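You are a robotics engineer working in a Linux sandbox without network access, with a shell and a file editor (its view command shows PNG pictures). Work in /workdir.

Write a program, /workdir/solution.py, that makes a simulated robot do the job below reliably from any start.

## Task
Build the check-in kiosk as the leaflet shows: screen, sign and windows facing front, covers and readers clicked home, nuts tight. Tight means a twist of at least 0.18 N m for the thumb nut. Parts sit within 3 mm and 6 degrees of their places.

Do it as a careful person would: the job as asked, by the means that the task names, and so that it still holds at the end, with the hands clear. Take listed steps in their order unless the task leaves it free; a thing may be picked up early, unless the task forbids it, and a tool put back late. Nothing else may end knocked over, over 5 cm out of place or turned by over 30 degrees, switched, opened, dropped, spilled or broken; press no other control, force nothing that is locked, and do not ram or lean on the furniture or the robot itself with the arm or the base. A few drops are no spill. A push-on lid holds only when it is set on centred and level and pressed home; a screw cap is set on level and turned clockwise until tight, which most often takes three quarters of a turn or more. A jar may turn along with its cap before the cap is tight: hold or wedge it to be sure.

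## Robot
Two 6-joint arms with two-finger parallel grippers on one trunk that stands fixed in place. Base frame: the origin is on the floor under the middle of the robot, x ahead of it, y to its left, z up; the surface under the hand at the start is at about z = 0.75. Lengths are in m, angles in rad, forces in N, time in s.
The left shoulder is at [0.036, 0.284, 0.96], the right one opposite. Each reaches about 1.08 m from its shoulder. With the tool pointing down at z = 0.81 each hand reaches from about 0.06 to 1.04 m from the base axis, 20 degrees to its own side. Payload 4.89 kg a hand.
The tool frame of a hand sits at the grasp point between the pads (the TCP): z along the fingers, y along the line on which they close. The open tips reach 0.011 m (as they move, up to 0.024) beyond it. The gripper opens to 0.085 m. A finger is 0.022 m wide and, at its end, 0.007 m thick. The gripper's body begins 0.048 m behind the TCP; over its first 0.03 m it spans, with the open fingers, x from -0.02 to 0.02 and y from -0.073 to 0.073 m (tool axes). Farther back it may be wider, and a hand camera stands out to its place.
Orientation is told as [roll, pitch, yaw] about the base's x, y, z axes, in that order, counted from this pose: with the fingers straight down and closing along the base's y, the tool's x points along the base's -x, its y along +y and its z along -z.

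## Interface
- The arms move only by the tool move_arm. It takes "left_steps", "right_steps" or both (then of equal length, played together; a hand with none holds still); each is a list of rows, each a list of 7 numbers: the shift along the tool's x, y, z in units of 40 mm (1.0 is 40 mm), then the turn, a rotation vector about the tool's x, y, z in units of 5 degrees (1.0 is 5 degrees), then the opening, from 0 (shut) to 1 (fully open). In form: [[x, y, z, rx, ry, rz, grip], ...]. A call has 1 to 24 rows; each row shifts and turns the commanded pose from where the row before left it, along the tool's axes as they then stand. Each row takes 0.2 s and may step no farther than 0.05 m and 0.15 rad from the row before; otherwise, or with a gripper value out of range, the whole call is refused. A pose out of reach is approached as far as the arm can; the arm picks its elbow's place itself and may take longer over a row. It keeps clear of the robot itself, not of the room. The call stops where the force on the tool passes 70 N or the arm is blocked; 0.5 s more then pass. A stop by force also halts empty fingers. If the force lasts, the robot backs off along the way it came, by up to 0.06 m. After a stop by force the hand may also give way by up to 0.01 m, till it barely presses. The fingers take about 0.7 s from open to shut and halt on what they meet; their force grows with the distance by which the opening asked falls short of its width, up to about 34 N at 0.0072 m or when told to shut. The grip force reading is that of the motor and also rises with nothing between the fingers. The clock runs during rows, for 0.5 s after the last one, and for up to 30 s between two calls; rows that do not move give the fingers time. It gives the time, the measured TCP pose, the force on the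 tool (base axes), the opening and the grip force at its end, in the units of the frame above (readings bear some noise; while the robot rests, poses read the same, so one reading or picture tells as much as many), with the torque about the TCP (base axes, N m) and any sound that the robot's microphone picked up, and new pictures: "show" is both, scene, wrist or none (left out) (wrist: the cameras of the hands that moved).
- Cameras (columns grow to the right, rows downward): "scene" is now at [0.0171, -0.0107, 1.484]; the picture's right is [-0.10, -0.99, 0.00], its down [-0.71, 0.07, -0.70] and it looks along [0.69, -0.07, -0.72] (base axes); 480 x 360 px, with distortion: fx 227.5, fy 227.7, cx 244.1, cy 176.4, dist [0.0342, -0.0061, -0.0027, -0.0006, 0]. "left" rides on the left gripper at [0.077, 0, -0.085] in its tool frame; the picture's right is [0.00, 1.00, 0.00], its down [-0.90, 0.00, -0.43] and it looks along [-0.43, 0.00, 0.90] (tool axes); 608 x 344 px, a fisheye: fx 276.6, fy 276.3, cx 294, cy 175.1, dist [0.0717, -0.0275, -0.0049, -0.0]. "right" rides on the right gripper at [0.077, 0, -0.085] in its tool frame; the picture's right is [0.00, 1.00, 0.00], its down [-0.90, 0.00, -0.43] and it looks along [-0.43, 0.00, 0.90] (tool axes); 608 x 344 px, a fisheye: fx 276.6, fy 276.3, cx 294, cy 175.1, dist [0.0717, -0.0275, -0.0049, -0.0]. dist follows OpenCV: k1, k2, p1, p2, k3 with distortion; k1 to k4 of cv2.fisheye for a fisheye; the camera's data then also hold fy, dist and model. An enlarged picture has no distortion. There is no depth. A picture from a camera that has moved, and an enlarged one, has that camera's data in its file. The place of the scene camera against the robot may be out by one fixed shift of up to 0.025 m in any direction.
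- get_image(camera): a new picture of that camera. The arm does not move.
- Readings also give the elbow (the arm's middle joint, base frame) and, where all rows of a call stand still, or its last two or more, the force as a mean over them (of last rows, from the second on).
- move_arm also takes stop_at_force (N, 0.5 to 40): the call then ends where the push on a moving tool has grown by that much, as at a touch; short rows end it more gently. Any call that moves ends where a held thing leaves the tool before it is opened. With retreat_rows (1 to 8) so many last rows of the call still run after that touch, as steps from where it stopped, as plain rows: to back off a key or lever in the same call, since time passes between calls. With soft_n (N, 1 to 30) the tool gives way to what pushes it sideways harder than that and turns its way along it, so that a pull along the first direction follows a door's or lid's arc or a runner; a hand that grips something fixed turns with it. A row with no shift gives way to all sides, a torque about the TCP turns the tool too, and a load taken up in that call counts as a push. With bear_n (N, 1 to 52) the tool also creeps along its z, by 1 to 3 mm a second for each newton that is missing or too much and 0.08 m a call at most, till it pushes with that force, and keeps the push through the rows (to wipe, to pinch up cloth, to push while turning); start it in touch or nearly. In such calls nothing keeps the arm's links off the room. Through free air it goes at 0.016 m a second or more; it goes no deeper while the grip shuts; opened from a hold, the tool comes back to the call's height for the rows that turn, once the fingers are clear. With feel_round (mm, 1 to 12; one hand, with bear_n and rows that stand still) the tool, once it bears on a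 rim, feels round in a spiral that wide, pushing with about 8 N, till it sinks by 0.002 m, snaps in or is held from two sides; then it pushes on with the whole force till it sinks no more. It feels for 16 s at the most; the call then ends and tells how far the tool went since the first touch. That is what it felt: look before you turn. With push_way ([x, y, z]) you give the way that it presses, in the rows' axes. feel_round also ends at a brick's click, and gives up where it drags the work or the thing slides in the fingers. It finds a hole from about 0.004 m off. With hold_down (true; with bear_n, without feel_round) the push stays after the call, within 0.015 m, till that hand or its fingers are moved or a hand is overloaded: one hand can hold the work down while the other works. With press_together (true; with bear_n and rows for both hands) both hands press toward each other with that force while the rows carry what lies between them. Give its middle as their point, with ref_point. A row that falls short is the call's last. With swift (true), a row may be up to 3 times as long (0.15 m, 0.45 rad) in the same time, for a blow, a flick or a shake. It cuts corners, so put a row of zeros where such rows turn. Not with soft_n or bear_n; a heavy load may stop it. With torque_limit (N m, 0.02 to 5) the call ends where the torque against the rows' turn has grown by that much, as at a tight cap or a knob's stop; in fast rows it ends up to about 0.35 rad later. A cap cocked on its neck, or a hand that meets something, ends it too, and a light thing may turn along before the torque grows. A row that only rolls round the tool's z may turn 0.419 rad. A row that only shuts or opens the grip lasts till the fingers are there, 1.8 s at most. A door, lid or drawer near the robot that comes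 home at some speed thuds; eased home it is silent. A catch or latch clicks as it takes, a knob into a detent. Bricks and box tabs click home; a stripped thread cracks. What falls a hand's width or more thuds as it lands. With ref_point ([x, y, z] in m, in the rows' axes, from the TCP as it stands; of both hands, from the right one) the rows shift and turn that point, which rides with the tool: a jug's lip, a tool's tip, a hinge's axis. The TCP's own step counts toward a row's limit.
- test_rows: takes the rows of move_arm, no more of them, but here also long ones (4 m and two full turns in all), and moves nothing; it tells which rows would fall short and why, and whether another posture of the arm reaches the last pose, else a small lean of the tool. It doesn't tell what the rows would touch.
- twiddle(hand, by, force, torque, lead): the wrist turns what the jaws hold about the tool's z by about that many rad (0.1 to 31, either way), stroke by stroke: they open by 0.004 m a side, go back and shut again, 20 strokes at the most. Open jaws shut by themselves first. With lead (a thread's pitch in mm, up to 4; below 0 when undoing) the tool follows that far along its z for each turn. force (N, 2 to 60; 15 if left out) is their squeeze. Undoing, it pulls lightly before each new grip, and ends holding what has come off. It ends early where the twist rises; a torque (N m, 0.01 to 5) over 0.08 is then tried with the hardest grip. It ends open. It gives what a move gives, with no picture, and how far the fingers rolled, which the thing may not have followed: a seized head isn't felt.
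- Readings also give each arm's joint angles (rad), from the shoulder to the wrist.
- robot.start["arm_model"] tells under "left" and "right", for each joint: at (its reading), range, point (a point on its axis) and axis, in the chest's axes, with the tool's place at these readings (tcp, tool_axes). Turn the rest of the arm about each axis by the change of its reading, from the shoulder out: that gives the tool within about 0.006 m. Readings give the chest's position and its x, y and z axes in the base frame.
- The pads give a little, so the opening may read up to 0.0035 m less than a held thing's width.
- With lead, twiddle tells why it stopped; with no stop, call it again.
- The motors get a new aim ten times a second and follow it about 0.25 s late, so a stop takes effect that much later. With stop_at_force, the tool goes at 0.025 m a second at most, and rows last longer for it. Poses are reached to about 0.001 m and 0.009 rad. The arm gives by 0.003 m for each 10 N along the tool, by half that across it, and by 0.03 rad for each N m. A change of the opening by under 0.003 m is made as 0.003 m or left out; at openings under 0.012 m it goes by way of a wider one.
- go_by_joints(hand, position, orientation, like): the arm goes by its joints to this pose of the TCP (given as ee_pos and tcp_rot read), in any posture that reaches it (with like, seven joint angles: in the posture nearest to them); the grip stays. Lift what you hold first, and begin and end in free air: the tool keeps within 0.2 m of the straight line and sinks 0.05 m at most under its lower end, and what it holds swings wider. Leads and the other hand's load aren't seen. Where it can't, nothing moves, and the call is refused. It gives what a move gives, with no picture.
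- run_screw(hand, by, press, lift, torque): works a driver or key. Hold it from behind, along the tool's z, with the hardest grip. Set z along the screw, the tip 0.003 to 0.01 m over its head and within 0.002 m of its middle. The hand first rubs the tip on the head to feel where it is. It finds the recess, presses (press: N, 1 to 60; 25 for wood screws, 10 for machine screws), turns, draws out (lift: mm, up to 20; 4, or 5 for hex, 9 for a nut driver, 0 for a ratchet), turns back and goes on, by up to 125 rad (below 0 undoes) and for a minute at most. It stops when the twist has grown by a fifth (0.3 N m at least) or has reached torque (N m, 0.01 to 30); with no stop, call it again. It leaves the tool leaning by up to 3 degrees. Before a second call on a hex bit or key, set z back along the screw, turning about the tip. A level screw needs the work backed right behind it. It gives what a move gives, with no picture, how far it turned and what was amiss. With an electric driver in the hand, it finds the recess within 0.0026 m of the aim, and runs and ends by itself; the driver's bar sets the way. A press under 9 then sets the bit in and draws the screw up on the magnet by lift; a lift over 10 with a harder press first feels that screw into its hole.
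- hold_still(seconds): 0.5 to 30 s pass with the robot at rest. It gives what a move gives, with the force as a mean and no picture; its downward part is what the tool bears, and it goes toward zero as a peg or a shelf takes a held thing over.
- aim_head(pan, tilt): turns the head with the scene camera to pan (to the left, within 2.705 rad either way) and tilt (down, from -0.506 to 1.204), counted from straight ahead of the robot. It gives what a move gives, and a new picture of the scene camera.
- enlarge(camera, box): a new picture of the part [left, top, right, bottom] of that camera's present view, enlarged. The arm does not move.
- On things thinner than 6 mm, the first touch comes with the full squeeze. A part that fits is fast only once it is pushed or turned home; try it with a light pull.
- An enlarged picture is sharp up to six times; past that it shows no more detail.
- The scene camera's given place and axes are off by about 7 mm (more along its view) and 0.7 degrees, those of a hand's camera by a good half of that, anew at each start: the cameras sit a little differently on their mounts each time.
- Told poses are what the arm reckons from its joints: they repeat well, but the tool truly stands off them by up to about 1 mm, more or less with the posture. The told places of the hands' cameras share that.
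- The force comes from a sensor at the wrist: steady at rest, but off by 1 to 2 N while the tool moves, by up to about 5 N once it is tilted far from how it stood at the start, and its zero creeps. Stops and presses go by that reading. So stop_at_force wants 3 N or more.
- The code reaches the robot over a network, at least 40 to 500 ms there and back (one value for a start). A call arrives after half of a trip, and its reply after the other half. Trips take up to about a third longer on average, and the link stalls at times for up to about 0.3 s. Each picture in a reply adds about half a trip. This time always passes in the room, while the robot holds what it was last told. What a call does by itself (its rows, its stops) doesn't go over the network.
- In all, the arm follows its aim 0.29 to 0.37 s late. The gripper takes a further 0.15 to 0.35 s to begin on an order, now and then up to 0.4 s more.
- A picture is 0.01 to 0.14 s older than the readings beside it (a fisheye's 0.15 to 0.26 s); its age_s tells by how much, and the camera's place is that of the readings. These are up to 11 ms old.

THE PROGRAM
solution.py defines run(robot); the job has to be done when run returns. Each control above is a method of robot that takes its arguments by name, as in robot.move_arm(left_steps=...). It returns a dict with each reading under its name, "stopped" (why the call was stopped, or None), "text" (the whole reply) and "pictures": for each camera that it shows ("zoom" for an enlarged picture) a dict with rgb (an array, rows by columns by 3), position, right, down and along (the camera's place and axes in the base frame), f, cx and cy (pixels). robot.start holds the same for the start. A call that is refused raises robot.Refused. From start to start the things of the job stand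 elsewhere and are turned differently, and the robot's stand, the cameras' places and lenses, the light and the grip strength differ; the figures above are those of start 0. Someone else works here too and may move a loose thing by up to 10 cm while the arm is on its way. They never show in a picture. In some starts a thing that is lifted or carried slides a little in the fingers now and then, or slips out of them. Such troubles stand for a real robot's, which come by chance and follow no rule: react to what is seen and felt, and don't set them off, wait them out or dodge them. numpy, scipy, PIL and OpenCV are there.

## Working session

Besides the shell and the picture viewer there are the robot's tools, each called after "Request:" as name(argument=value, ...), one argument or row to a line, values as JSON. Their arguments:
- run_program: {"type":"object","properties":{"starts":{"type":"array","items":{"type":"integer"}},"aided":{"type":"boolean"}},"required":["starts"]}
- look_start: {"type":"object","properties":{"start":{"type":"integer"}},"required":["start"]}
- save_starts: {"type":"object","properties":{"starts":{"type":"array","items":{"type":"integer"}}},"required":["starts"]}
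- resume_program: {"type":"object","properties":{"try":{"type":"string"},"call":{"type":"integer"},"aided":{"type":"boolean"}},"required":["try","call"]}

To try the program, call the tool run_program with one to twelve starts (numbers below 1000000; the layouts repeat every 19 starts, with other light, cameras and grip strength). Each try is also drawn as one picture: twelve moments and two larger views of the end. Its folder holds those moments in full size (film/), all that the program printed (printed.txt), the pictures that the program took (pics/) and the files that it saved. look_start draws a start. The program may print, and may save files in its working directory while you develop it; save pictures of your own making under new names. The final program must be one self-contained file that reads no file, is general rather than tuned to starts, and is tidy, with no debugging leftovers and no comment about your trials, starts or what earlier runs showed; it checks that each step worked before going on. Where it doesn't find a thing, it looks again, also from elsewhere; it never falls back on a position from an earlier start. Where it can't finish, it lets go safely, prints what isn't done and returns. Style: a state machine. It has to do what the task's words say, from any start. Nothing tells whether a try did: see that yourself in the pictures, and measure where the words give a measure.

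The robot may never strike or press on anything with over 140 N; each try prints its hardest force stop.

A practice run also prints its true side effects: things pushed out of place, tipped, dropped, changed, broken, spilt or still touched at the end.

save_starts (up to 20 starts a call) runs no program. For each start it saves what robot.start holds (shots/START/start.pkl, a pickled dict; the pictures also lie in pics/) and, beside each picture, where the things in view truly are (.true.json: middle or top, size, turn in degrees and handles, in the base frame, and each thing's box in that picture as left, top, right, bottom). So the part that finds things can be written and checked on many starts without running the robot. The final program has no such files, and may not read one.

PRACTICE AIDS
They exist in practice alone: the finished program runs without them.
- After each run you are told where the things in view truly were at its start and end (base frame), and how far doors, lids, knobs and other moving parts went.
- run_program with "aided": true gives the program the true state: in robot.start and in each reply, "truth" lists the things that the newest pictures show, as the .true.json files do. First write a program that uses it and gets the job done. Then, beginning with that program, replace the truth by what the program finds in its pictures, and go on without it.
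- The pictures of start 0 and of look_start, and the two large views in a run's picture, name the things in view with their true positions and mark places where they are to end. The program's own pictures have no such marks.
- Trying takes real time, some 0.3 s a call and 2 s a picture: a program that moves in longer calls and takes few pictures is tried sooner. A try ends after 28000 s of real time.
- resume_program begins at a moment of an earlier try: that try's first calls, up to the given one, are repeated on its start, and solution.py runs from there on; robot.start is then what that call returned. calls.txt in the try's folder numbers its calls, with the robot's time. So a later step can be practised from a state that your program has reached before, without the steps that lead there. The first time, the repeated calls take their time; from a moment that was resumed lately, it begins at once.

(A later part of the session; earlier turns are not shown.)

```bash
cd /workdir && cat src/d_arm.py src/e_bench.py
```

```text
# ---------------------------------------------------------------- the arms

FULL_OPEN = 0.085
UPPER_ARM, FOREARM, WRIST_SIDE, WRIST_LINK, HAND = 0.425, 0.392, 0.134, 0.1, 0.242
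ROLL_LIMIT = 2.98


def tip_reach(width):
    """How far the fingertips stand beyond the TCP at this opening."""
    return np.sqrt(0.0575 ** 2 - (width / 2 - 0.0055) ** 2) - 0.033


def finger_boxes(width):
    half, tip = width / 2, tip_reach(width)
    rows = [((0, half + 0.004, tip - 0.0055), (0.011, 0.004, 0.0055)),
            ((0, half + 0.0075, tip - 0.0245), (0.011, 0.0075, 0.0135)),
            ((0, half + 0.016, tip - 0.052), (0.019, 0.016, 0.014)),
            ((0, 0.033 + half / 8, -0.07), (0.02, 0.033 + half / 8, 0.026))]
    mids = np.array([m for m, _ in rows])
    return Boxes(np.r_[mids, mids * (1, -1, 1)], [h for _, h in rows] * 2)


def bar(start, end, radius, side):
    along = unit(end - start)
    side = unit(side - along * (side @ along))
    return Boxes((start + end) / 2, (radius, radius, norm(end - start) / 2),
                 np.c_[side, np.cross(along, side), along][None])


HAND_BOXES = (Boxes([(0, 0, -0.17), (-0.04, 0, -0.1)], [(0.04, 0.04, 0.08), (0.014, 0.02, 0.025)])
              + Boxes((0, 0, -0.015), (0.016, 0.016, 0.016)).at(CAMERA)
              + bar(np.array([0.03, 0, -0.12]), np.array([0.08, 0, -0.1]), 0.008, Y))


def hand_boxes(width):
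    return finger_boxes(width) + HAND_BOXES


class Arm:
    """One arm: its kinematics, its latest readings and its camera."""

    def __init__(self, robot, side):
        self.robot, self.side = robot, side
        self.mirror = np.array([1.0, 1.0 if side == "right" else -1.0, 1.0])
        first_joint = robot.start["arm_model"][side]["point"][0]
        self.shoulder = np.add(robot.start["chest position"], first_joint)
        self.lens = robot.start["pictures"][side]
        self.camera = Camera()
        self.parked = pose(np.array([0.36, -0.56, 1.12]) * self.mirror, FINGERS_DOWN)
        self.grip = 1.0
        self.heard = ""
        self.other = None
        self.read(robot.start)

    def read(self, reply):
        turn = Rotation.from_euler("xyz", reply[self.side + "_tcp_rot"]).as_matrix()
        self.tool = pose(reply[self.side + "_ee_pos"], turn @ FINGERS_DOWN)
        self.force = np.array(reply.get(self.side + "_mean force", reply[self.side + "_ft_force"]))
        self.width = reply[self.side + "_grip_width"]

    def joints(self, T):
        """The elbow-up posture for a tool pose, or None where there is none."""
        x, z = T[:3, 0] * self.mirror, T[:3, 2] * self.mirror
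        wrist = (T[:3, 3] - self.shoulder) * self.mirror - HAND * z
        out = np.hypot(wrist[0], wrist[1])
        if out < 0.25:
            return None
        pan = np.arctan2(wrist[1], wrist[0]) - np.arcsin(WRIST_SIDE / out)
        ahead, side = np.array([np.cos(pan), np.sin(pan), 0]), np.array([-np.sin(pan), np.cos(pan), 0])
        link = unit(np.cross(z, side))
        end = wrist - WRIST_LINK * link - WRIST_SIDE * side
        stretch = norm(end)
        if not 0.25 < stretch < UPPER_ARM + FOREARM - 0.006 or abs(z @ side) > 0.93:
            return None
        bend = np.arccos((UPPER_ARM ** 2 + stretch ** 2 - FOREARM ** 2) / (2 * UPPER_ARM * stretch))
        rise = np.arctan2(end[2], end @ ahead) + bend
        elbow = UPPER_ARM * (np.cos(rise) * ahead + np.sin(rise) * Z)
        roll = np.arctan2(-x @ np.cross(z, link), -x @ link) * self.mirror[1]
        points = np.array([elbow, end, wrist]) * self.mirror + self.shoulder
        return dict(roll=roll, stretch=stretch, points=points, side=side * self.mirror,
                    link=link * self.mirror)

    def reaches(self, T, slack=0.0):
        joints = self.joints(T)
        return joints is not None and abs(joints["roll"]) < ROLL_LIMIT + slack

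    def link_boxes(self, T):
        joints = self.joints(T)
        if joints is None:
            return Boxes()
        (elbow, end, wrist), side, link = joints["points"], joints["side"], joints["link"]
        return (bar(self.shoulder + 0.138 * side, elbow + 0.138 * side, 0.06, side)
                + bar(elbow - 0.06 * side, elbow + 0.2 * side, 0.06, Z)
                + bar(elbow, end, 0.048, side)
                + bar(end - 0.06 * side, end + 0.1 * side, 0.042, link)
                + bar(wrist - 0.16 * link, wrist, 0.042, side)
                + bar(wrist - 0.06 * T[:3, 2], wrist + 0.05 * T[:3, 2], 0.042, link))

    def body(self, T=None, width=None):
        T = self.tool if T is None else T
        return hand_boxes(self.width if width is None else width).at(T) + self.link_boxes(T)

    def line(self, A, B, step=0.045):
        """Poses from A to B, rolling the way round that the wrist's range allows."""
        lean = swing(A[:3, 2], B[:3, 2])
        twist = rotvec((rot(lean) @ A[:3, :3]).T @ B[:3, :3])[2]
        first, last = self.joints(A), self.joints(B)
        if first and last:
            twist += 2 * np.pi * np.round((last["roll"] - first["roll"] - twist) / (2 * np.pi))
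        way = B[:3, 3] - A[:3, 3]
        count = int(np.ceil(max(norm(way) / step, np.hypot(norm(lean), twist) / 0.135, 1)))
        return [pose(A[:3, 3] + way * s, rot(lean * s) @ A[:3, :3] @ rot(Z * twist * s))
                for s in np.arange(1, count + 1) / count]

    def call(self, name, **arguments):
        reply = getattr(self.robot, name)(**arguments)
        self.read(reply)
        self.other.read(reply)
        self.heard += reply.get("heard") or ""
        return reply

    def play(self, path, **options):
        """Runs through the poses, from where the tool now is; ends early at a stop."""
        rows = []
        for A, B in zip([self.tool] + path, path):
            step = inv(A) @ B
            row = [*step[:3, 3] / 0.04, *np.degrees(rotvec(step[:3, :3])) / 5, self.grip]
            rows.append([round(float(v), 5) for v in row])
        for start in range(0, len(rows), 24):
            reply = self.call("move_arm", **{self.side + "_steps": rows[start:start + 24]}, **options)
            if reply["stopped"]:
                break
        return reply

    def go(self, *poses, step=0.045, rest=2, **options):
        path = []
        for A, B in zip((self.tool,) + poses, poses):
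            path += [A] * bool(path) + self.line(A, B, step)
        return self.play(path + [path[-1]] * rest, **options)

    def open(self, width):
        """Sets the opening, unless it is so already."""
        grip = float(np.clip(width / FULL_OPEN, 0, 1))
        if grip != self.grip:
            self.grip = grip
            self.play([self.tool] * 3)

    def aim(self, target, distance, yaw, lean, above=0.15):
        """The tool pose whose camera sees the target along a ray leaning from straight down."""
        ray = CAMERA[:3, :3] @ (0, -np.sin(above), np.cos(above))
        axes = rot(Z * yaw) @ FINGERS_DOWN @ rot(Y * (np.arctan2(-ray[0], ray[2]) - lean))
        return pose(target - axes @ (ray * distance + CAMERA[:3, 3]), axes)

    def look(self, target, radius):
        """An enlarged picture of the ball round the target."""
        local = apply(inv(self.tool @ self.camera.mount), target)
        off = angle(local, Z)
        bent = off * (1 + sum(k * off ** (2 * i + 2) for i, k in enumerate(self.lens["dist"][:4])))
        middle = np.array([self.lens["cx"], self.lens["cy"]]) + self.lens["f"] * bent * unit(local[:2])
        size = np.array(self.lens["rgb"].shape[1::-1])
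        middle = np.clip(middle, 30, size - 30)
        half = np.minimum(max(self.lens["f"] * np.arctan(radius / norm(local)), 40),
                          np.minimum(middle, size - middle))
        box = [int(v) for v in (*(middle - half), *(middle + half))]
        picture = self.robot.enlarge(camera=self.side, box=box)["pictures"]["zoom"]
        fingers = finger_boxes(self.width).grown(0.002).at(self.tool)
        return View(picture, self.tool, self.camera, fingers + self.other.body())


# ---------------------------------------------------------------- what stands on the table

WORK_AREA = (0.3, -0.8), (1.12, 0.7)
GLIMPSED, SEEN, WELL_SEEN = 0.33, 0.42, 0.6


class Thing:
    """A part or a board.

    fumbles: the tool poses that failed to grip it. jams: the ways in which it could not be pushed.
    felt: whether the pads have told on which side it lies.
    """

    def __init__(self, kind, T):
        self.kind, self.pose = kind, T
        self.fumbles, self.jams, self.felt = [], [], False

    @property
    def radius(self):
        """How much a picture of it has to take in."""
        return norm(self.kind.shape.size) / 2 + 0.025

    @property
    def boxes(self):
        return self.kind.shape.solids.at(self.pose)

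    @property
    def middle(self):
        return apply(self.pose, self.kind.shape.mid)


class Bench:
    """The base with what is fitted to it, the loose parts, and the fixtures round them."""

    def __init__(self):
        self.base = None
        self.fitted = []
        self.kiosk = BASE.shape
        self.loose = []
        self.boards = []
        self.safe_ground = None
        self.fixtures = Boxes((0.9, 0, TABLE - 0.2), (0.7, 1.0, 0.2))

    def add_fitted(self, place):
        self.fitted.append(place)
        self.kiosk = Shape(BASE.shape.spacing).join(BASE.shape, np.eye(4))
        for fitted in self.fitted:
            self.kiosk.join(fitted.kind.shape, fitted.pose)
        self.kiosk.done()

    def obstacles(self, without=None, racks=True):
        boxes = self.fixtures if self.base is None else self.fixtures + self.kiosk.solids.at(self.base)
        for thing in self.loose + self.boards * racks:
            if thing is not without:
                boxes += thing.boxes
        return boxes

    def mark_ground(self):
        """Takes the ground between the things, as they stand now, for table."""
        corners = self.obstacles()[len(self.fixtures):].corners()
        self.safe_ground = cv2.convexHull(corners[:, :2].astype(np.float32))

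    def inland(self, point):
        """How far inside of that ground a point lies."""
        return cv2.pointPolygonTest(self.safe_ground, (float(point[0]), float(point[1])), True)

    def missing(self, kind):
        wanted = sum(place.kind is kind for place in LEAFLET_STEPS if place not in self.fitted)
        return wanted - sum(thing.kind is kind for thing in self.loose)

    def spot(self, kind, groups, relief, count, spare=2, before=()):
        """Up to so many new things of a kind, from the likeliest places that nothing known takes up.

        What earlier views, from before the thing went astray, bear out as well counts for little.
        """
        known, found = self.obstacles(), []
        taken = self.obstacles(racks=False)
        for poses in groups:
            free = (T for _, T in relief.search(kind, poses, 20) if kind.shape.solids.at(T).clearance(taken) > -0.012)
            found += [examine(kind, T, relief.views, known) for T in itertools.islice(free, count + spare)]
        found = [(score - 0.7 * likelihood(kind, T, before, known), T) for score, T in found if score > GLIMPSED]
        things = []
        for novelty, T in sorted(found, key=lambda entry: -entry[0]):
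            thing = Thing(kind, T)
            if novelty > 0.6 * GLIMPSED and len(things) < count and thing.boxes.clearance(taken) > -5 * MM:
                things.append(thing)
                taken += thing.boxes
        return things

    def neighbours(self, thing):
        return [other for other in self.loose if other is not thing and other.boxes.clearance(thing.boxes) < 0.025]

    def refit(self, thing, views):
        """Follows a part that may have been jostled, if the views show it well."""
        others = self.obstacles(thing)
        T = locate(thing.kind, thing.pose, views, others)
        if likelihood(thing.kind, T, views, others) > WELL_SEEN and gap(T, thing.pose)[1] < 0.8:
            thing.pose = T

    def spot_parts(self, relief):
        """Adds the parts that are still wanted but not known."""
        for kind in LOOSE_KINDS:
            if self.missing(kind) > 0:
                any_side = kind in (PACK, BLOCK, HOLDER, ORANGE_READER, ROLL)
                self.loose += self.spot(kind, [kind.stances(any_side)], relief, self.missing(kind))

    def spot_leaflet(self, relief):
        stance = LEAFLET.resting(rot(X * np.radians(-30)), TABLE + 4 * MM)
        poses = [T for _, T in relief.search(LEAFLET, [stance], 8, range(-130, -50))]
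        best = max(poses, key=lambda T: agreement(LEAFLET.shape, T, relief.views)[0])
        self.fixtures += LEAFLET.shape.solids.at(best).grown((0.03, 0.01, 0.01))

    def spot_boards(self, relief):
        """Follows each board from a part that stands in one of its racks, or else looks for the board itself."""
        for kind, racked, at in BOARDS:
            poses = [pose((*thing.pose[:2, 3], TABLE), rot(Z * heading(thing.pose)) @ turn) @ pose(np.multiply(at, -MM))
                     for thing in self.loose if thing.kind is racked and abs(thing.pose[2, 2]) > 0.95 for turn in HALF_TURN]
            if not poses:
                poses = [T for _, T in relief.search(kind, [kind.resting(np.eye(3))], 16)
                         if all(gap(T, board.pose)[0] > kind.shape.size[0] for board in self.boards)]
            others = self.obstacles()
            poses = [fit(kind.shape, T, relief.views, (6, 4, 3, 2), others, ON_TOP) for T in poses]
            poses.sort(key=lambda T: -agreement(kind.shape, T, relief.views, others)[0])
            self.boards += [Thing(kind, T) for T in poses[:1]]
```

```bash
cd /workdir && cat src/f_plan.py
```

```text
# ---------------------------------------------------------------- planning grasps and moves

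STEEPEST = np.radians(62)
RISE = 0.045
MARGIN = 0.025
BACK_OFF = 0.06
MAKESHIFT = 1.5
RUN_UP = 0.004
LOW_THINGS = TABLE + 0.075
WAYS_OUT = [0.008 * unit(way) for way in itertools.product((0, -1, 1), (0, -1, 1), (1, 0)) if any(way)]


def way_up(tool):
    """The direction nearest to straight up in which a thing slides out from between the pads."""
    return unit(Z - tool[2, 1] * tool[:3, 1])


@functools.cache
def grasps(kind):
    """Tool poses in the part's own frame, with the width between the pads and how poor the hold is."""
    pad = np.mgrid[-10:11:2, 0:1, -36:0:2].reshape(3, -1).T * MM
    solids, seen, found = kind.shape.solids, set(), []
    for (along, height, axis, width, makeshift), sign in itertools.product(kind.grips, (1, -1)):
        y, width, centre = sign * axis, width * MM, np.array([along, 0, height]) * MM
        palm, holds = hand_boxes(width + 6 * MM), []
        for degrees in np.arange(0, 360, 15 if along else 7.5):
            z = rot(y * np.radians(degrees)) @ (Y if axis[2] else -Z)
            axes = np.c_[np.cross(y, z), y, z]
            twins = {tuple(np.round(S @ pose(centre, axes), 3).ravel() + 0) for S in kind.same}
            if twins & seen:
                continue
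            seen |= twins
            for aside, bite in itertools.product((0, -5, 5, -10, 10, -16, 16), (13, 9, 5, 2, -1, -4)):
                tips = pose(centre + axes @ (aside * MM, 0, bite * MM), axes)
                touching = min((solids.depth(apply(tips, pad + side * (width / 2 - 1.5 * MM))).max(1) > 0).sum()
                               for side in (Y, -Y))
                tool = tips @ pose(-tip_reach(width) * Z)
                if touching > 12 and palm.at(tool).clearance(solids, 0.01) > 2 * MM:
                    holds.append((touching, tool, width, 25 / touching + 0.03 * abs(aside) + MAKESHIFT * makeshift))
        enough = min(28, 0.35 * max((hold[0] for hold in holds), default=0))
        found += [hold[1:] for hold in holds if hold[0] >= enough]
    return tuple(np.array(column) for column in zip(*found))


class Stop:
    """One end of a move: a pose of the part, and what it costs each hand to hold it there.

    The hand comes and goes along the way up; it needs that much rise, and opens by that much.
    """

    def __init__(self, kind, T, obstacles, rise=RISE, opening=0.012, steepest=STEEPEST, poorest=np.inf):
        self.kind, self.pose, self.rise, self.opening = kind, T, rise, opening
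        self.obstacles = obstacles
        tools, self.widths, self.poorness = grasps(kind)
        self.tools = T @ kind.same[:, None] @ tools
        tilt = np.arccos(np.clip(-self.tools[..., 2, 2], -1, 1))
        level = np.abs(self.tools[..., 2, 1]) < 0.72
        usable = (tilt <= steepest) & level & (self.poorness < poorest)
        self.tilt_cost = np.where(usable, 0.8 * tilt + tilt ** 2, np.inf)
        self.least = self.tilt_cost.min(0)
        self.known = {}

    def rule_out(self, fumbles):
        """Drops the tool poses that are much like two of those that have failed."""
        y, z, place = (self.tools[..., :3, k] for k in (1, 2, 3))
        failures = sum((np.abs(y @ T[:3, 1]) > 0.9) & (z @ T[:3, 2] > 0.95) & (norm(place - T[:3, 3], axis=2) < 0.02)
                       for T in fumbles)
        self.tilt_cost = np.where(failures > 1, np.inf, self.tilt_cost)
        self.least = self.tilt_cost.min(0)

    def hold(self, arm, n):
        """The cost of holding the part here with grasp n, and the tool's pose for it."""
        if (arm, n) not in self.known:
            options = []
            for s in np.flatnonzero(np.isfinite(self.tilt_cost[:, n])):
                tool = self.tools[s, n]
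                ends = [arm.joints(T) for T in (tool, shifted(tool, way_up(tool) * self.rise))]
                if all(joints and abs(joints["roll"]) < ROLL_LIMIT for joints in ends):
                    strain = 8 * max(max(joints["stretch"] for joints in ends) - 0.77, 0)
                    options.append((self.tilt_cost[s, n] + strain + 0.02 * ends[0]["roll"] ** 2, s))
            best = (np.inf, None)
            for cost, s in sorted(options):
                if cost < best[0]:
                    cost += self._crowding(arm, self.tools[s, n], self.widths[n])
                    best = min(best, (cost, self.tools[s, n]), key=lambda entry: entry[0])
            self.known[arm, n] = best
        return self.known[arm, n]

    def choices(self, arm):
        """The best hold of each sort, as its cost, its grasp and the tool's pose in the part's frame."""
        best = {}
        for n in np.argsort(self.poorness + self.least)[:np.isfinite(self.least).sum()]:
            tool = grasps(self.kind)[0][n]
            sort = (*np.round(2 * tool[:3, 1:3].ravel()), round(tool[0, 3] / 0.012))
            if sort not in best:
                cost, tool = self.hold(arm, n)
                if tool is not None:
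                    best[sort] = cost + self.poorness[n], n, inv(self.pose) @ tool
        return list(best.values())

    def _crowding(self, arm, tool, width):
        hand = hand_boxes(width + self.opening)
        tips = np.arange(len(hand)) < 8
        room = 0.01
        for height in np.arange(0, self.rise, 0.012):
            boxes = hand.at(shifted(tool, way_up(tool) * height))
            room = min(room, boxes[~tips].clearance(self.obstacles, 0.01),
                       boxes[tips].clearance(self.obstacles, 0.01) + 3 * MM)
            if room < 4 * MM:
                return np.inf
        if arm.link_boxes(tool).clearance(self.obstacles + arm.other.body(arm.other.parked)) < 0.01:
            return np.inf
        return 0.8 * (1 - room / 0.01) ** 2 / 0.36


class Move:
    """One hand's carrying of a part from one stop to another; in a sequel the other hand takes it on."""

    def __init__(self, cost, arm, n, start, end, sequel=None):
        self.cost, self.arm, self.n, self.start, self.end, self.sequel = cost, arm, n, start, end, sequel
        self.width = start.widths[n]
        self.pick, self.put = start.hold(arm, n)[1], end.hold(arm, n)[1]


def best_move(start, end, arms, patience=1500):
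    poorness = start.poorness
    bounds = poorness + start.least + end.least
    best = None
    for n in np.argsort(bounds)[:patience]:
        for arm, reluctance in zip(arms, (0, 0.25)):
            limit = best.cost - 0.02 if best else np.inf
            if bounds[n] >= limit:
                return best
            if bounds[n] + reluctance >= limit:
                continue
            cost = poorness[n] + reluctance + end.hold(arm, n)[0]
            if cost + start.least[n] < limit and cost + start.hold(arm, n)[0] < limit:
                best = Move(cost + start.hold(arm, n)[0], arm, n, start, end)
    return best


def backed_off(tool, by=BACK_OFF):
    return tool @ pose(-by * Z)


def share(shape, tools, widths):
    """Whether two hands can hold a part together like this, and each let go of it and draw back."""
    if not 0.8 < angle(tools[0][:3, 2], tools[1][:3, 2]) < 2.7:
        return False
    for (own, width), (other, its_width) in itertools.permutations(zip(tools, widths)):
        hand, holding = hand_boxes(width + 0.016), hand_boxes(its_width).at(other)
        for by in np.linspace(0, BACK_OFF, 5):
            leaving = hand.at(backed_off(own, by))
            if leaving.clearance(holding, 0.01) < 7 * MM or leaving.clearance(shape.solids, 0.01) < 3 * MM:
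                return False
    return True


def meeting(shape, arms, tools, obstacles, base):
    """The cost and the part's pose where two hands that share it like this come together most easily."""
    down, across = unit(tools[0][:3, 2] + tools[1][:3, 2]), unit(tools[0][:3, 2] - tools[1][:3, 2])
    inward = Y * arms[0].mirror[1]
    level = np.c_[np.cross(-Z, inward), inward, -Z] @ np.c_[np.cross(down, across), across, down].T
    options = []
    for x, y, z, yaw, lean, tip in itertools.product((-0.06, -0.12), (0, -0.19, 0.19), (0.14, 0.22, 0.3),
                                                     (0, -0.6, 0.6), (0, -0.4), (0, -0.35, 0.35)):
        axes = rot(Z * yaw) @ rot(Y * lean) @ rot(X * tip) @ level
        cost = (abs(yaw) + abs(lean) + abs(tip)) / 3 + 2 * (z - x - 0.2)
        options.append((cost, pose(base[:3, 3] + (x, y, z) - axes @ shape.mid, axes)))
    for cost, T in sorted(options, key=lambda option: option[0]):
        ends = [(arm, T @ tool) for arm, tool in zip(arms, tools)]
        if all(arm.reaches(at, -0.2) and arm.reaches(backed_off(at), -0.2) for arm, at in ends):
            bodies = [arm.body(at, FULL_OPEN) for arm, at in ends]
            room = [(bodies[0] + bodies[1] + shape.solids.at(T)).clearance(obstacles, 0.05)]
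            room += [arm.link_boxes(at).clearance(body, 0.05) for (arm, at), body in zip(ends, bodies[::-1])]
            if min(room) > 0.04:
                return cost, T
    return np.inf, None


def best_handover(start, end, arms, base):
    """Two moves that meet in the air, where one hand takes the part from the other."""
    kind, pairs, best = start.kind, [], None
    for giver, reluctance in zip(arms, (0, 0.25)):
        for (cost, n, give), (more, m, take) in itertools.product(start.choices(giver), end.choices(giver.other)):
            pairs += [(cost + 2 * more + reluctance, giver, n, m, (give, S @ take)) for S in kind.same]
    for cost, giver, n, m, tools in sorted(pairs, key=lambda pair: pair[0]):
        if best and cost > best.cost - 0.4:
            break
        if share(kind.shape, tools, start.widths[[n, m]]):
            more, T = meeting(kind.shape, (giver, giver.other), tools, start.obstacles, base)
            if cost + more < (best.cost if best else np.inf):
                air = Stop(kind, T, start.obstacles, rise=0)
                air.known = {(giver, n): (0, T @ tools[0]), (giver.other, m): (0, T @ tools[1])}
                best = Move(cost + more, giver, n, start, air, Move(0, giver.other, m, air, end))
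    return best


def free_spots(bench, thing):
    """Places on the boards with room round them, the roomiest and nearest first."""
    standing = bench.obstacles(thing).above(TABLE + BOARD + 4 * MM)
    grid = np.mgrid[-75:76:15, -105:106:15, 20:21].reshape(3, -1).T * MM
    spots = []
    for board in bench.boards:
        points = apply(board.pose, grid)
        room = np.minimum(-standing.depth(points).max(1), 0.11)
        merit = room - 0.05 * norm(points - thing.middle, axis=1)
        for _ in range(2):
            k = merit.argmax()
            spots.append((merit[k], (*points[k, :2], 0)))
            merit[norm(points - points[k], axis=1) < 0.06] = -1
    return [spot for _, spot in sorted(spots, reverse=True)]


def layovers(bench, thing, rests):
    """For each free spot, the stops at which the part rests there on one of these sides."""
    kind, others = thing.kind, bench.obstacles(thing)
    for spot in free_spots(bench, thing):
        poses = [shifted(turned(Z, yaw) @ kind.resting(R, TABLE + BOARD), spot)
                 for R in rests for yaw in range(0, 360, 45)]
        yield [Stop(kind, T, others) for T in poses
               if kind.shape.solids.at(shifted(T, 0.01 * Z)).clearance(others) > 0.008]


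def plan_move(bench, thing, place, arms):
    """The next move toward its place: straight there, or to where it can be gripped anew."""
    kind, others = thing.kind, bench.obstacles(thing)
    goal = Stop(kind, bench.base @ place.pose, others, place.depth + 0.025, 0.007,
                0.02 if kind is NUT else STEEPEST, MAKESHIFT)
    half_in = norm((thing.middle - apply(goal.pose, kind.shape.mid))[:2]) < 0.01
    start = Stop(kind, thing.pose, others, max(RISE, goal.rise * half_in), 0.007 if half_in else 0.012)
    start.rule_out(thing.fumbles)
    direct = best_move(start, goal, arms)
    if direct:
        return direct, True
    for stops in layovers(bench, thing, [R for R in kind.rests() if kind.steady(R)]):
        firsts = [move for stop in stops if (move := best_move(start, stop, arms, 150))]
        lasts = {stop: move for stop in stops if (move := best_move(stop, goal, arms, 150))}
        routes = [(move.cost + lasts[move.end].cost, move) for move in firsts if move.end in lasts]
        if not routes:
            routes = [(move.cost + between.cost + last.cost, move) for move in firsts for last in lasts.values()
                      if (between := best_move(move.end, last.start, arms, 30))]
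        if routes:
            return min(routes, key=lambda route: route[0])[1], False
    return best_handover(start, goal, arms, bench.base), False


def plan_aside(bench, thing, move):
    """A move with the same hold that takes the part back, or if it came through the air, to a free spot."""
    stops = [move.start] if move.start.rise else itertools.chain(*layovers(bench, thing, [np.eye(3)]))
    stop = next((stop for stop in stops if stop.hold(move.arm, move.n)[1] is not None), move.end)
    return Move(0, move.arm, move.n, move.start, stop)


def free_shifts(bench, thing):
    """Shifts of a part over the table that at most graze other things."""
    boxes = thing.boxes
    standing = bench.obstacles(thing).above(boxes.corners()[:, 2].min() + 3 * MM)
    tightest = min(boxes.clearance(standing), 2 * MM) - MM
    length = unit(thing.pose[:3, thing.kind.shape.size.argmax()] * (1, 1, 0) + MM * X)
    for way in (rot(Z * k * np.pi / 8) @ length for k in range(16)):
        if tightest < -6 * MM or any(way @ jam > 0.9 for jam in thing.jams):
            continue
        for far in np.arange(0.01, 0.15, 0.01):
            safe = bench.inland(thing.middle + way * far) > min(bench.inland(thing.middle), 0.01)
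            if not safe or boxes.at(pose(way * far)).clearance(standing) < tightest - 0.03 * far:
                break
            yield way * far


def pushes(bench, thing):
    """Shifts of a hemmed-in part or of a neighbour, those first that make most room for a grip on it."""
    flat = Stop(thing.kind, levelled(thing.kind.shape, thing.pose), Boxes(), steepest=0.6)
    holds = np.argwhere(np.isfinite(flat.tilt_cost))
    hands = [hand_boxes(flat.widths[n] + 0.016).at(flat.tools[s, n]) for s, n in holds[::len(holds) // 60 + 1]]

    def freedom(mover, shift):
        before, mover.pose = mover.pose, shifted(mover.pose, shift)
        others, mover.pose = bench.obstacles(thing), before
        return sum(hand.at(pose(shift * (mover is thing))).clearance(others, 0.01) > 4 * MM for hand in hands)

    now, found = freedom(thing, 0 * Z), []
    for mover in [thing] + bench.neighbours(thing):
        for shift in free_shifts(bench, mover):
            gain = freedom(mover, shift) - now
            found += [(np.sqrt(gain / len(hands)) - 2 * norm(shift), mover, shift)] if gain > 0 else []
    return [entry[1:] for entry in sorted(found, key=lambda entry: -entry[0])]


def plan_push(bench, thing, arms):
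    """The part to push, its shift, the hand for it and that hand's pose with the shut fingers just behind it."""
    hand = hand_boxes(0)
    for mover, shift in pushes(bench, thing)[:80]:
        others, boxes, way = bench.obstacles(mover), mover.boxes, unit(shift)
        heights = boxes.corners()[:, 2]
        heights = heights.min() + 2.5 * MM, mover.middle[2] - 4 * MM, heights.max() - 7 * MM
        stroke = np.r_[np.linspace(RISE * Z, 0 * Z, 3), np.linspace(0 * Z, shift + RUN_UP * way, 8)]
        for lean, aside, z, turn in itertools.product((0, 0.4, -0.4), (0, 3 * MM, -3 * MM), heights, QUARTER_TURNS):
            axes = rot(np.cross(Z, way) * lean) @ np.c_[way, np.cross(way, Z), -Z] @ turn
            first = pose((*mover.middle[:2], z) + aside * np.cross(Z, way), axes) @ pose(-tip_reach(0) * Z)
            while (room := hand.at(first).clearance(boxes)) < RUN_UP:
                first = shifted(first, way * min(room - RUN_UP, -MM))
            for arm in arms:
                poses = (shifted(first, by) for by in stroke)
                if all(arm.reaches(T, -0.1) and arm.body(T, 0).clearance(others) > MM for T in poses):
                    return mover, shift, arm, first
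    return None


def plan_path(arm, goal, obstacles, load):
    """Corners of a free way from where the hand is to the goal: out of the crowd, across, and in."""
    hand = hand_boxes(arm.width) + load
    obstacles += arm.other.body()

    def room(T):
        return (hand.at(T) + arm.link_boxes(T)).clearance(obstacles) if arm.reaches(T, 0.05) else -1

    def way_out(T, toward):
        corners, last = [T], None
        for _ in range(25):
            if room(T) > MARGIN and hand.at(T).corners()[:, 2].min() > LOW_THINGS:
                break
            way = max(WAYS_OUT, key=lambda way: room(shifted(T, way)) + way @ (0.25 * Z + 0.1 * toward))
            T = shifted(T, way)
            corners, last = corners[:len(corners) - (way is last)] + [T], way
        return corners

    def raised(T, height, least):
        T = shifted(T, Z * (height - T[2, 3]))
        toward = unit((arm.shoulder - T[:3, 3]) * (1, 1, 0))
        for pull in np.arange(least, 0.25, 0.01):
            if arm.reaches(shifted(T, toward * pull)):
                break
        return shifted(T, toward * pull)

    inward = unit((arm.shoulder - arm.tool[:3, 3]) * (1, 1, 0))
    eased = (shifted(arm.tool, inward * pull) @ turned(Z, roll) for pull in (0, 0.01, 0.03) for roll in (0, 8, -8))
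    first = next((T for T in eased if arm.reaches(T, 0.05)), arm.tool)
    ahead = unit((goal[:3, 3] - first[:3, 3]) * (1, 1, 0)) * bool(len(load))
    out, back = way_out(first, ahead), way_out(goal, -ahead)[::-1]
    start, end = out[-1], back[0]
    heights = np.arange(max(start[2, 3], end[2, 3]), 1.24, 0.025)
    routes = [[]] + [[raised(start, height, 0), raised(end, height, 0)] for height in heights]
    routes += [[raised(start, height, 0), raised(start, height, pull), raised(end, height, pull),
                raised(end, height, 0)] for pull in (0.06, 0.14) for height in heights]
    for margin, route in itertools.product((0.8 * MARGIN, 0.3 * MARGIN), routes):
        legs = (arm.line(A, B, 0.015) for A, B in zip([start] + route, route + [end]))
        if all(room(T) > margin for leg in legs for T in leg):
            return out[np.allclose(first, arm.tool):] + route + back
    return None


def viewpoints(arm, target, sides, obstacles):
    """Free tool poses whose camera sees the target from these sides, in their order."""
    hand, now = hand_boxes(FULL_OPEN), arm.joints(arm.tool)
    ray = CAMERA[:3, :3] @ (0, -np.sin(0.2), np.cos(0.2))
    obstacles += arm.other.body()
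    for side, distance in itertools.product(sides, (0.23, 0.3, 0.37)):
        eye, options = target + side * distance, []
        for yaw in np.radians(np.arange(0, 360, 30)):
            axes = rot(Z * yaw) @ FINGERS_DOWN
            axes = rot(swing(axes @ ray, -side)) @ axes
            T = pose(eye - axes @ CAMERA[:3, 3], axes)
            if arm.reaches(T, -0.1):
                roll = arm.joints(T)["roll"] - (now["roll"] if now else 0)
                options.append((angle(axes[:, 2], -Z) + 0.15 * abs(roll), T))
        for cost, T in sorted(options, key=lambda option: option[0]):
            if cost < 1.3 and (hand.at(T) + arm.link_boxes(T)).clearance(obstacles, 0.04) > 0.03:
                yield T
                break


def open_sides(arm, target, radius, side, obstacles):
    """Directions from the target that nothing screens: that side first, then ever nearer to overhead."""
    easiest = unit(unit((arm.shoulder - target) * (1, 1, 0)) * 0.4 + Z)
    screens = obstacles[obstacles.depth(target[None])[0] < -radius / 4]
    sides = (unit(unit(side) * (1 - blend) + easiest * blend) for blend in (0, 0.25, 0.5, 0.75))
    return [side for side in sides if not screens.hide(target[None], target + 0.25 * side).any()] + [easiest]


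def telling_sides(shape, T, tool, screens):
    """Directions from a held part, those first from which a second camera tells best how it has slid."""
    middle, (x, y, z) = apply(T, shape.mid), tool[:3, :3].T

    def knowledge(eye):
        points, along, _ = shape.outline(apply(inv(T), eye))
        points, along = apply(T, points), along @ T[:3, :3].T
        way = unit(np.cross(along, points - eye))
        J = np.c_[way @ x, way @ z, np.cross(points - middle, way) @ y * 2 / norm(shape.size)]
        J = J[~screens.hide(points, eye).any(1)]
        return J.T @ J

    own = knowledge(apply(tool, CAMERA[:3, 3]))
    sides = [unit(rot(Z * k * np.pi / 8) @ X + rise * Z) for k in range(16) for rise in (0.45, 0.8, 1.3)]
    return sorted(sides, key=lambda side: -np.linalg.eigvalsh(0.3 * own + knowledge(middle + 0.27 * side))[0])
```

```bash
cd /workdir && sed -n 1,330p src/g_task.py
```

```text
# ---------------------------------------------------------------- the state machine

SURVEY_HEIGHT = 1.07
SURVEY_COLUMNS = {"right": (-0.64, -0.47, -0.3, -0.13), "left": (0.55, 0.38, 0.21, 0.04)}
SEARCH_RADII = (0.24, 0.36, 2.0, 2.0)
VISITS = 20
NUT_TORQUE = 0.28
HOPS = sorted((1.2 * np.array([0.87 * i, j + i % 2 / 2]) for i in range(-2, 3) for j in range(-2, 3 - i % 2)), key=norm)


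class State(enum.Enum):
    SURVEY = enum.auto()
    CALIBRATE = enum.auto()
    NEXT = enum.auto()
    SEARCH = enum.auto()
    LOOK = enum.auto()
    PLAN = enum.auto()
    PUSH = enum.auto()
    APPROACH = enum.auto()
    GRASP = enum.auto()
    LIFT = enum.auto()
    CARRY = enum.auto()
    LAY_DOWN = enum.auto()
    HAND_OVER = enum.auto()
    FIND_BASE = enum.auto()
    ALIGN = enum.auto()
    ENTER = enum.auto()
    THREAD = enum.auto()
    PRESS = enum.auto()
    BACK_OUT = enum.auto()
    TIGHTEN = enum.auto()
    RELEASE = enum.auto()
    CHECK = enum.auto()
    FINISH = enum.auto()
    GIVE_UP = enum.auto()
    DONE = enum.auto()


class Job:
    """Each state is the method of the same name: it does its work and gives the next state."""

    def __init__(self, robot):
        right, left = self.arms = Arm(robot, "right"), Arm(robot, "left")
        right.other, left.other = left, right
        self.robot, self.bench = robot, Bench()
        self.first_views, self.views, self.leads = [], [], []
        self.place = self.thing = self.move = self.arm = self.held = self.lost_at = self.free = None
        self.final = self.home = False
        self.sweeps = self.misfits = 0
        self.visits = collections.Counter()

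    def step(self, state):
        self.visits[state] += 1
        if self.visits[state] > (3 if state is State.SURVEY else VISITS):
            return State.GIVE_UP
        if self.held is not None and not self.holding():
            return self.slipped()
        try:
            return getattr(self, state.name.lower())()
        except self.robot.Refused as reason:
            print("Refused:", reason)
            return State.DONE if State.GIVE_UP in self.visits else State.GIVE_UP

    def slipped(self):
        """A part that left the pads right over one end of its move is looked for there first."""
        thing = self.thing
        thing.pose, thing.felt, self.held = self.arm.tool @ self.held, False, None
        for stop in (self.move.start, self.move.end):
            if stop.rise and norm((thing.middle - apply(stop.pose, thing.kind.shape.mid))[:2]) < 0.02:
                thing.pose = stop.pose
                return State.LOOK
        return State.SEARCH

    # ---- moving and looking

    def holding(self):
        return self.arm.width > self.move.width - min(5 * MM, self.move.width / 2)

    def load(self, arm):
        """The solids of what this hand holds, in its tool's frame."""
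        return self.thing.kind.shape.solids.at(self.held) if arm is self.arm and self.held is not None else Boxes()

    def obstacles(self, arm):
        """What this hand has to keep clear of."""
        if self.held is None:
            return self.bench.obstacles()
        return self.bench.obstacles(self.thing) + self.load(arm.other).at(arm.other.tool)

    def travel(self, arm, goal):
        """Takes the hand, with what it holds, to the goal by a free way."""
        load = self.load(arm)
        corners = plan_path(arm, goal, self.obstacles(arm), load)
        return corners is not None and not arm.go(*corners, step=0.03 if len(load) else 0.045)["stopped"]

    def parked(self, arm):
        return gap(arm.tool, arm.parked)[0] < 0.01

    def park(self, arm):
        return self.parked(arm) or self.travel(arm, arm.parked)

    def take_up(self, arm, target, sides, obstacles):
        """Takes the camera to the first of these sides of the target that it can get to."""
        for T in itertools.islice(viewpoints(arm, target, sides, obstacles), 8):
            if self.travel(arm, T):
                arm.open(FULL_OPEN)
                return True
        return False

    def watch(self, arm, target, radius, side):
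        """A view of the target from about that side, in a list that is empty where there is no way to it."""
        obstacles = self.obstacles(arm)
        arrived = self.take_up(arm, target, open_sides(arm, target, radius, side, obstacles), obstacles)
        return [arm.look(target, radius)] if arrived else []

    def sweep(self, arms, middle=Z, radius=np.inf):
        """Views of the table from above, all over or round one spot."""
        views = []
        for arm in arms:
            spots = [(x, y) for i, y in enumerate(SURVEY_COLUMNS[arm.side])
                     for x in (0.52, 0.65, 0.78, 0.9)[::(-1) ** i]]
            for spot in spots:
                if norm(spot - middle[:2] - (0.04, 0)) < radius:
                    T = pose((*spot, SURVEY_HEIGHT), FINGERS_DOWN)
                    while not arm.reaches(T):
                        T = shifted(T, 0.01 * unit((arm.shoulder - T[:3, 3]) * (1, 1, 0)))
                    if self.park(arm.other) and self.travel(arm, T):
                        arm.open(FULL_OPEN)
                        views.append(arm.look(apply(arm.tool, (0.03, 0, 0.3)), 0.23))
        return views

    # ---- finding things

    def survey(self):
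        for arm in self.arms:
            arm.go(shifted(arm.tool, Z * (SURVEY_HEIGHT + 0.03 - arm.tool[2, 3])))
        self.first_views = self.sweep(self.arms)
        return State.CALIBRATE

    def calibrate(self):
        bench, found = self.bench, []
        for arm in self.arms[::-1]:
            own = [view for view in self.first_views if view.camera is arm.camera]
            relief = Relief(own, (0.4, -0.35), (1.0, 0.3))
            base = relief.search(BASE, [BASE.resting(np.eye(3))], 1)[0][1]
            self.park(arm.other)
            views = []
            for yaw, lean, distance in ((0, 0.25, 0.38), (0, 0.7, 0.36), (1.4, 0.65, 0.38), (1.6, 0.1, 0.31),
                                        (-1.6, 0.1, 0.36), (-1.4, 0.65, 0.36), (2.5 * arm.mirror[1], 0.3, 0.32)):
                nearer = unit((arm.shoulder - base[:3, 3]) * (1, 1, 0)) * 0.02
                poses = (arm.aim(base[:3, 3] + k * nearer, distance, yaw, lean, 0.25) for k in range(8))
                T = next(filter(arm.reaches, poses), None)
                if T is not None and not arm.go(T, rest=3)["stopped"]:
                    views.append(arm.look(base[:3, 3], 0.16))
            arm.go(shifted(arm.tool, Z * max(SURVEY_HEIGHT - arm.tool[2, 3], 0.01)))
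            bench.base = calibrate(arm.camera, views, base)
            found.append(agreement(BASE.shape, bench.base, views)[0])
        if min(found) < 0.55:
            for arm in self.arms:
                arm.camera = Camera()
            bench.base = None
            return State.SURVEY
        relief = Relief(self.first_views, *WORK_AREA)
        bench.spot_leaflet(relief)
        bench.spot_parts(relief)
        bench.spot_boards(relief)
        bench.mark_ground()
        for view in self.first_views:
            view.shrink()
        return State.NEXT

    def next(self):
        self.visits.clear()
        self.place = next((place for place in LEAFLET_STEPS if place not in self.bench.fitted), None)
        if self.place is None:
            return State.FINISH
        self.move = self.lost_at = None
        self.home, self.sweeps, self.leads = False, 0, []
        goal = apply(self.bench.base, self.place.pose[:3, 3])
        things = [thing for thing in self.bench.loose if thing.kind is self.place.kind]
        return self.choose(min(things, key=lambda thing: norm(thing.middle - goal), default=None))

    def choose(self, thing):
        self.thing = thing
        if thing is None:
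            return State.SEARCH
        self.arm = min(self.arms, key=lambda arm: norm(arm.shoulder - thing.middle))
        return State.LOOK

    def search(self):
        """Follows up the next lead; where none is left, sweeps the table more widely than before."""
        bench, kind = self.bench, self.place.kind
        if self.thing is not None:
            bench.loose.remove(self.thing)
            self.lost_at, self.thing = self.lost_at if self.sweeps else self.thing.middle, None
        if not self.leads:
            if self.sweeps == len(SEARCH_RADII):
                return State.GIVE_UP
            middle, radius = (Z, 2.0) if self.lost_at is None else (self.lost_at, SEARCH_RADII[self.sweeps])
            self.sweeps += 1
            views = self.sweep(sorted(self.arms, key=self.parked), middle, radius)
            low, high = (np.clip(middle[:2] + way * radius, *WORK_AREA) for way in (-1, 1))
            before = self.first_views * (self.lost_at is not None and self.sweeps < len(SEARCH_RADII))
            self.leads = bench.spot(kind, kind.falls(), Relief(views, low, high, bench.obstacles()), 2, 3, before)
        bench.loose += self.leads[:1]
        return self.choose(self.leads.pop(0) if self.leads else None)

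    def pair_of_views(self, thing):
        toward = unit((self.arm.shoulder - thing.middle) * (1, 1, 0))
        return [view for turn in (-1.2, 1.2)
                for view in self.watch(self.arm, thing.middle, thing.radius, rot(Z * turn) @ toward + 1.4 * Z)]

    def look(self):
        arm, bench, thing, kind = self.arm, self.bench, self.thing, self.thing.kind
        self.park(arm.other)
        others, views = bench.obstacles(thing), self.pair_of_views(thing)
        T = locate(kind, thing.pose, views, others)
        if GLIMPSED / 2 < likelihood(kind, T, views, others) < WELL_SEEN:
            views += self.watch(arm, thing.middle, thing.radius, Z)
            T = locate(kind, thing.pose, views, others)
        buried = kind.shape.solids.at(T).clearance(bench.obstacles(thing, racks=False)) < -6 * MM
        if likelihood(kind, T, views, others) < SEEN or (buried and self.sweeps):
            return State.SEARCH
        tried = [-Z]
        for guess in T @ np.array(kind.alike) if kind.face else ():
            normal = guess[:3, :3] @ kind.face[1]
            if max(np.dot(tried, normal)) < 0.7 and print_contrast(kind, guess, views, others) is None:
                if facing(kind, T, views, others)[1]:
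                    break
                tried.append(normal)
                views += self.watch(arm, thing.middle, thing.radius, normal + 0.8 * Z)
        if thing.felt:
            T = min((T @ turn @ S for turn in kind.alike for S in kind.same), key=lambda T: gap(T, thing.pose)[1])
        thing.pose = settle(kind, T if thing.felt else facing(kind, T, views, others)[0], views, others)
        self.views = views
        for other in bench.neighbours(thing) if self.sweeps else ():
            bench.refit(other, views)
        return self.accept() if self.home and self.in_place() else State.PLAN

    def find_base(self):
        bench = self.bench
        arm = self.arm.other
        views = [view for turn in (-1, 0, 1) for view in self.watch(
            arm, bench.base[:3, 3], 0.3, rot(Z * turn) @ unit((arm.shoulder - bench.base[:3, 3]) * (1, 1, 0)) + 1.4 * Z)]
        T = hunt(bench.kiosk, around(bench.base, bench.base[:3, 3], (X, Y, Z), (112, 112, 30), (4, 4, 2)), views, 2)
        T = fit(bench.kiosk, T, views, (5, 4, 3, 2, 1.5, 1), weight=ON_TOP)
        if agreement(bench.kiosk, T, views)[0] > agreement(bench.kiosk, bench.base, views)[0]:
            bench.base = T
        self.park(arm)
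        return State.CARRY

    # ---- picking up and carrying

    def plan(self):
        self.move, self.final = plan_move(self.bench, self.thing, self.place, (self.arm, self.arm.other))
        if self.move is None:
            return State.PUSH
        if self.move.arm is not self.arm:
            self.arm = self.move.arm
            return State.LOOK
        return State.APPROACH

    def push(self):
        """Makes room for a grip by shoving the part or a neighbour."""
        plan = plan_push(self.bench, self.thing, (self.arm, self.arm.other))
        if plan is None:
            return State.SEARCH
        mover, shift, arm, first = plan
        self.arm, way, moved = arm, unit(shift), 0
        arm.open(0)
        if self.park(arm.other) and self.travel(arm, shifted(first, RISE * Z)):
            if not arm.go(first, step=0.004, stop_at_force=4)["stopped"]:
                arm.go(shifted(first, shift + RUN_UP * way), step=0.003, stop_at_force=7)
                moved = max((arm.tool - first)[:3, 3] @ way - RUN_UP, 0)
                arm.go(shifted(arm.tool, -way * RUN_UP), step=0.002, rest=0)
            arm.go(shifted(arm.tool, RISE * Z), step=0.008)
        mover.pose, mover.felt, self.thing.fumbles = shifted(mover.pose, way * moved), False, []
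        mover.jams += [way] * bool(moved < 0.7 * norm(shift))
        if mover is not self.thing:
            self.bench.refit(mover, self.pair_of_views(mover))
        return State.LOOK

    def above_pick(self):
        return shifted(self.move.pick, way_up(self.move.pick) * self.move.start.rise)

    def approach(self):
        arm, thing, move = self.arm, self.thing, self.move
        shape, others = thing.kind.shape, self.bench.obstacles(thing)
        if not self.travel(arm, self.above_pick()):
            return State.LOOK
        arm.open(move.width + move.start.opening)
        views = [arm.look(thing.middle, norm(shape.size) / 2 + 0.015)]
        T = settle(thing.kind, thing.pose, self.views + views, others)
        if agreement(shape, T, views, others)[0] < 0.3:
            return State.LOOK
        move.pick = T @ inv(thing.pose) @ move.pick
        thing.pose = T
        return State.GRASP

    def grasp(self):
        arm, thing, move = self.arm, self.thing, self.move
        arm.go(self.above_pick(), rest=0)
        if arm.go(move.pick, step=0.005, stop_at_force=6)["stopped"]:
            arm.go(shifted(arm.tool, way_up(arm.tool) * 2 * MM))
        if gap(arm.tool, move.pick)[0] < 5 * MM:
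            arm.open(0)
        if not (arm.grip == 0 and -5 * MM < arm.width - move.width < 3 * MM):
            empty = arm.width < 2 * MM
            self.fumbled()
            return State.SEARCH if empty and (self.sweeps or len(thing.fumbles) > 1) else State.LOOK
        self.held, self.free, arm.heard = inv(arm.tool) @ thing.pose, arm.force, ""
        self.home, self.misfits, self.sweeps, self.leads = False, 0, 0, []
        if self.started():
            return State.TIGHTEN if thing.kind is NUT else State.PRESS
        return State.LIFT

    def fumbled(self):
        self.held = None
        self.thing.fumbles.append(self.move.pick)
        self.arm.open(self.move.width + self.move.start.opening)
        self.arm.go(self.above_pick(), step=0.01)

    def lift(self):
        """Lifts the part, and sets it back if it is caught, cocked, or by its width lies on another side."""
        arm, thing, move, kind = self.arm, self.thing, self.move, self.thing.kind
        stuck = arm.go(self.above_pick(), step=0.008, stop_at_force=12)["stopped"]
        if not self.holding():
            return self.slipped()
        turns = np.array(kind.alike[:1] if kind.face else kind.alike)
```

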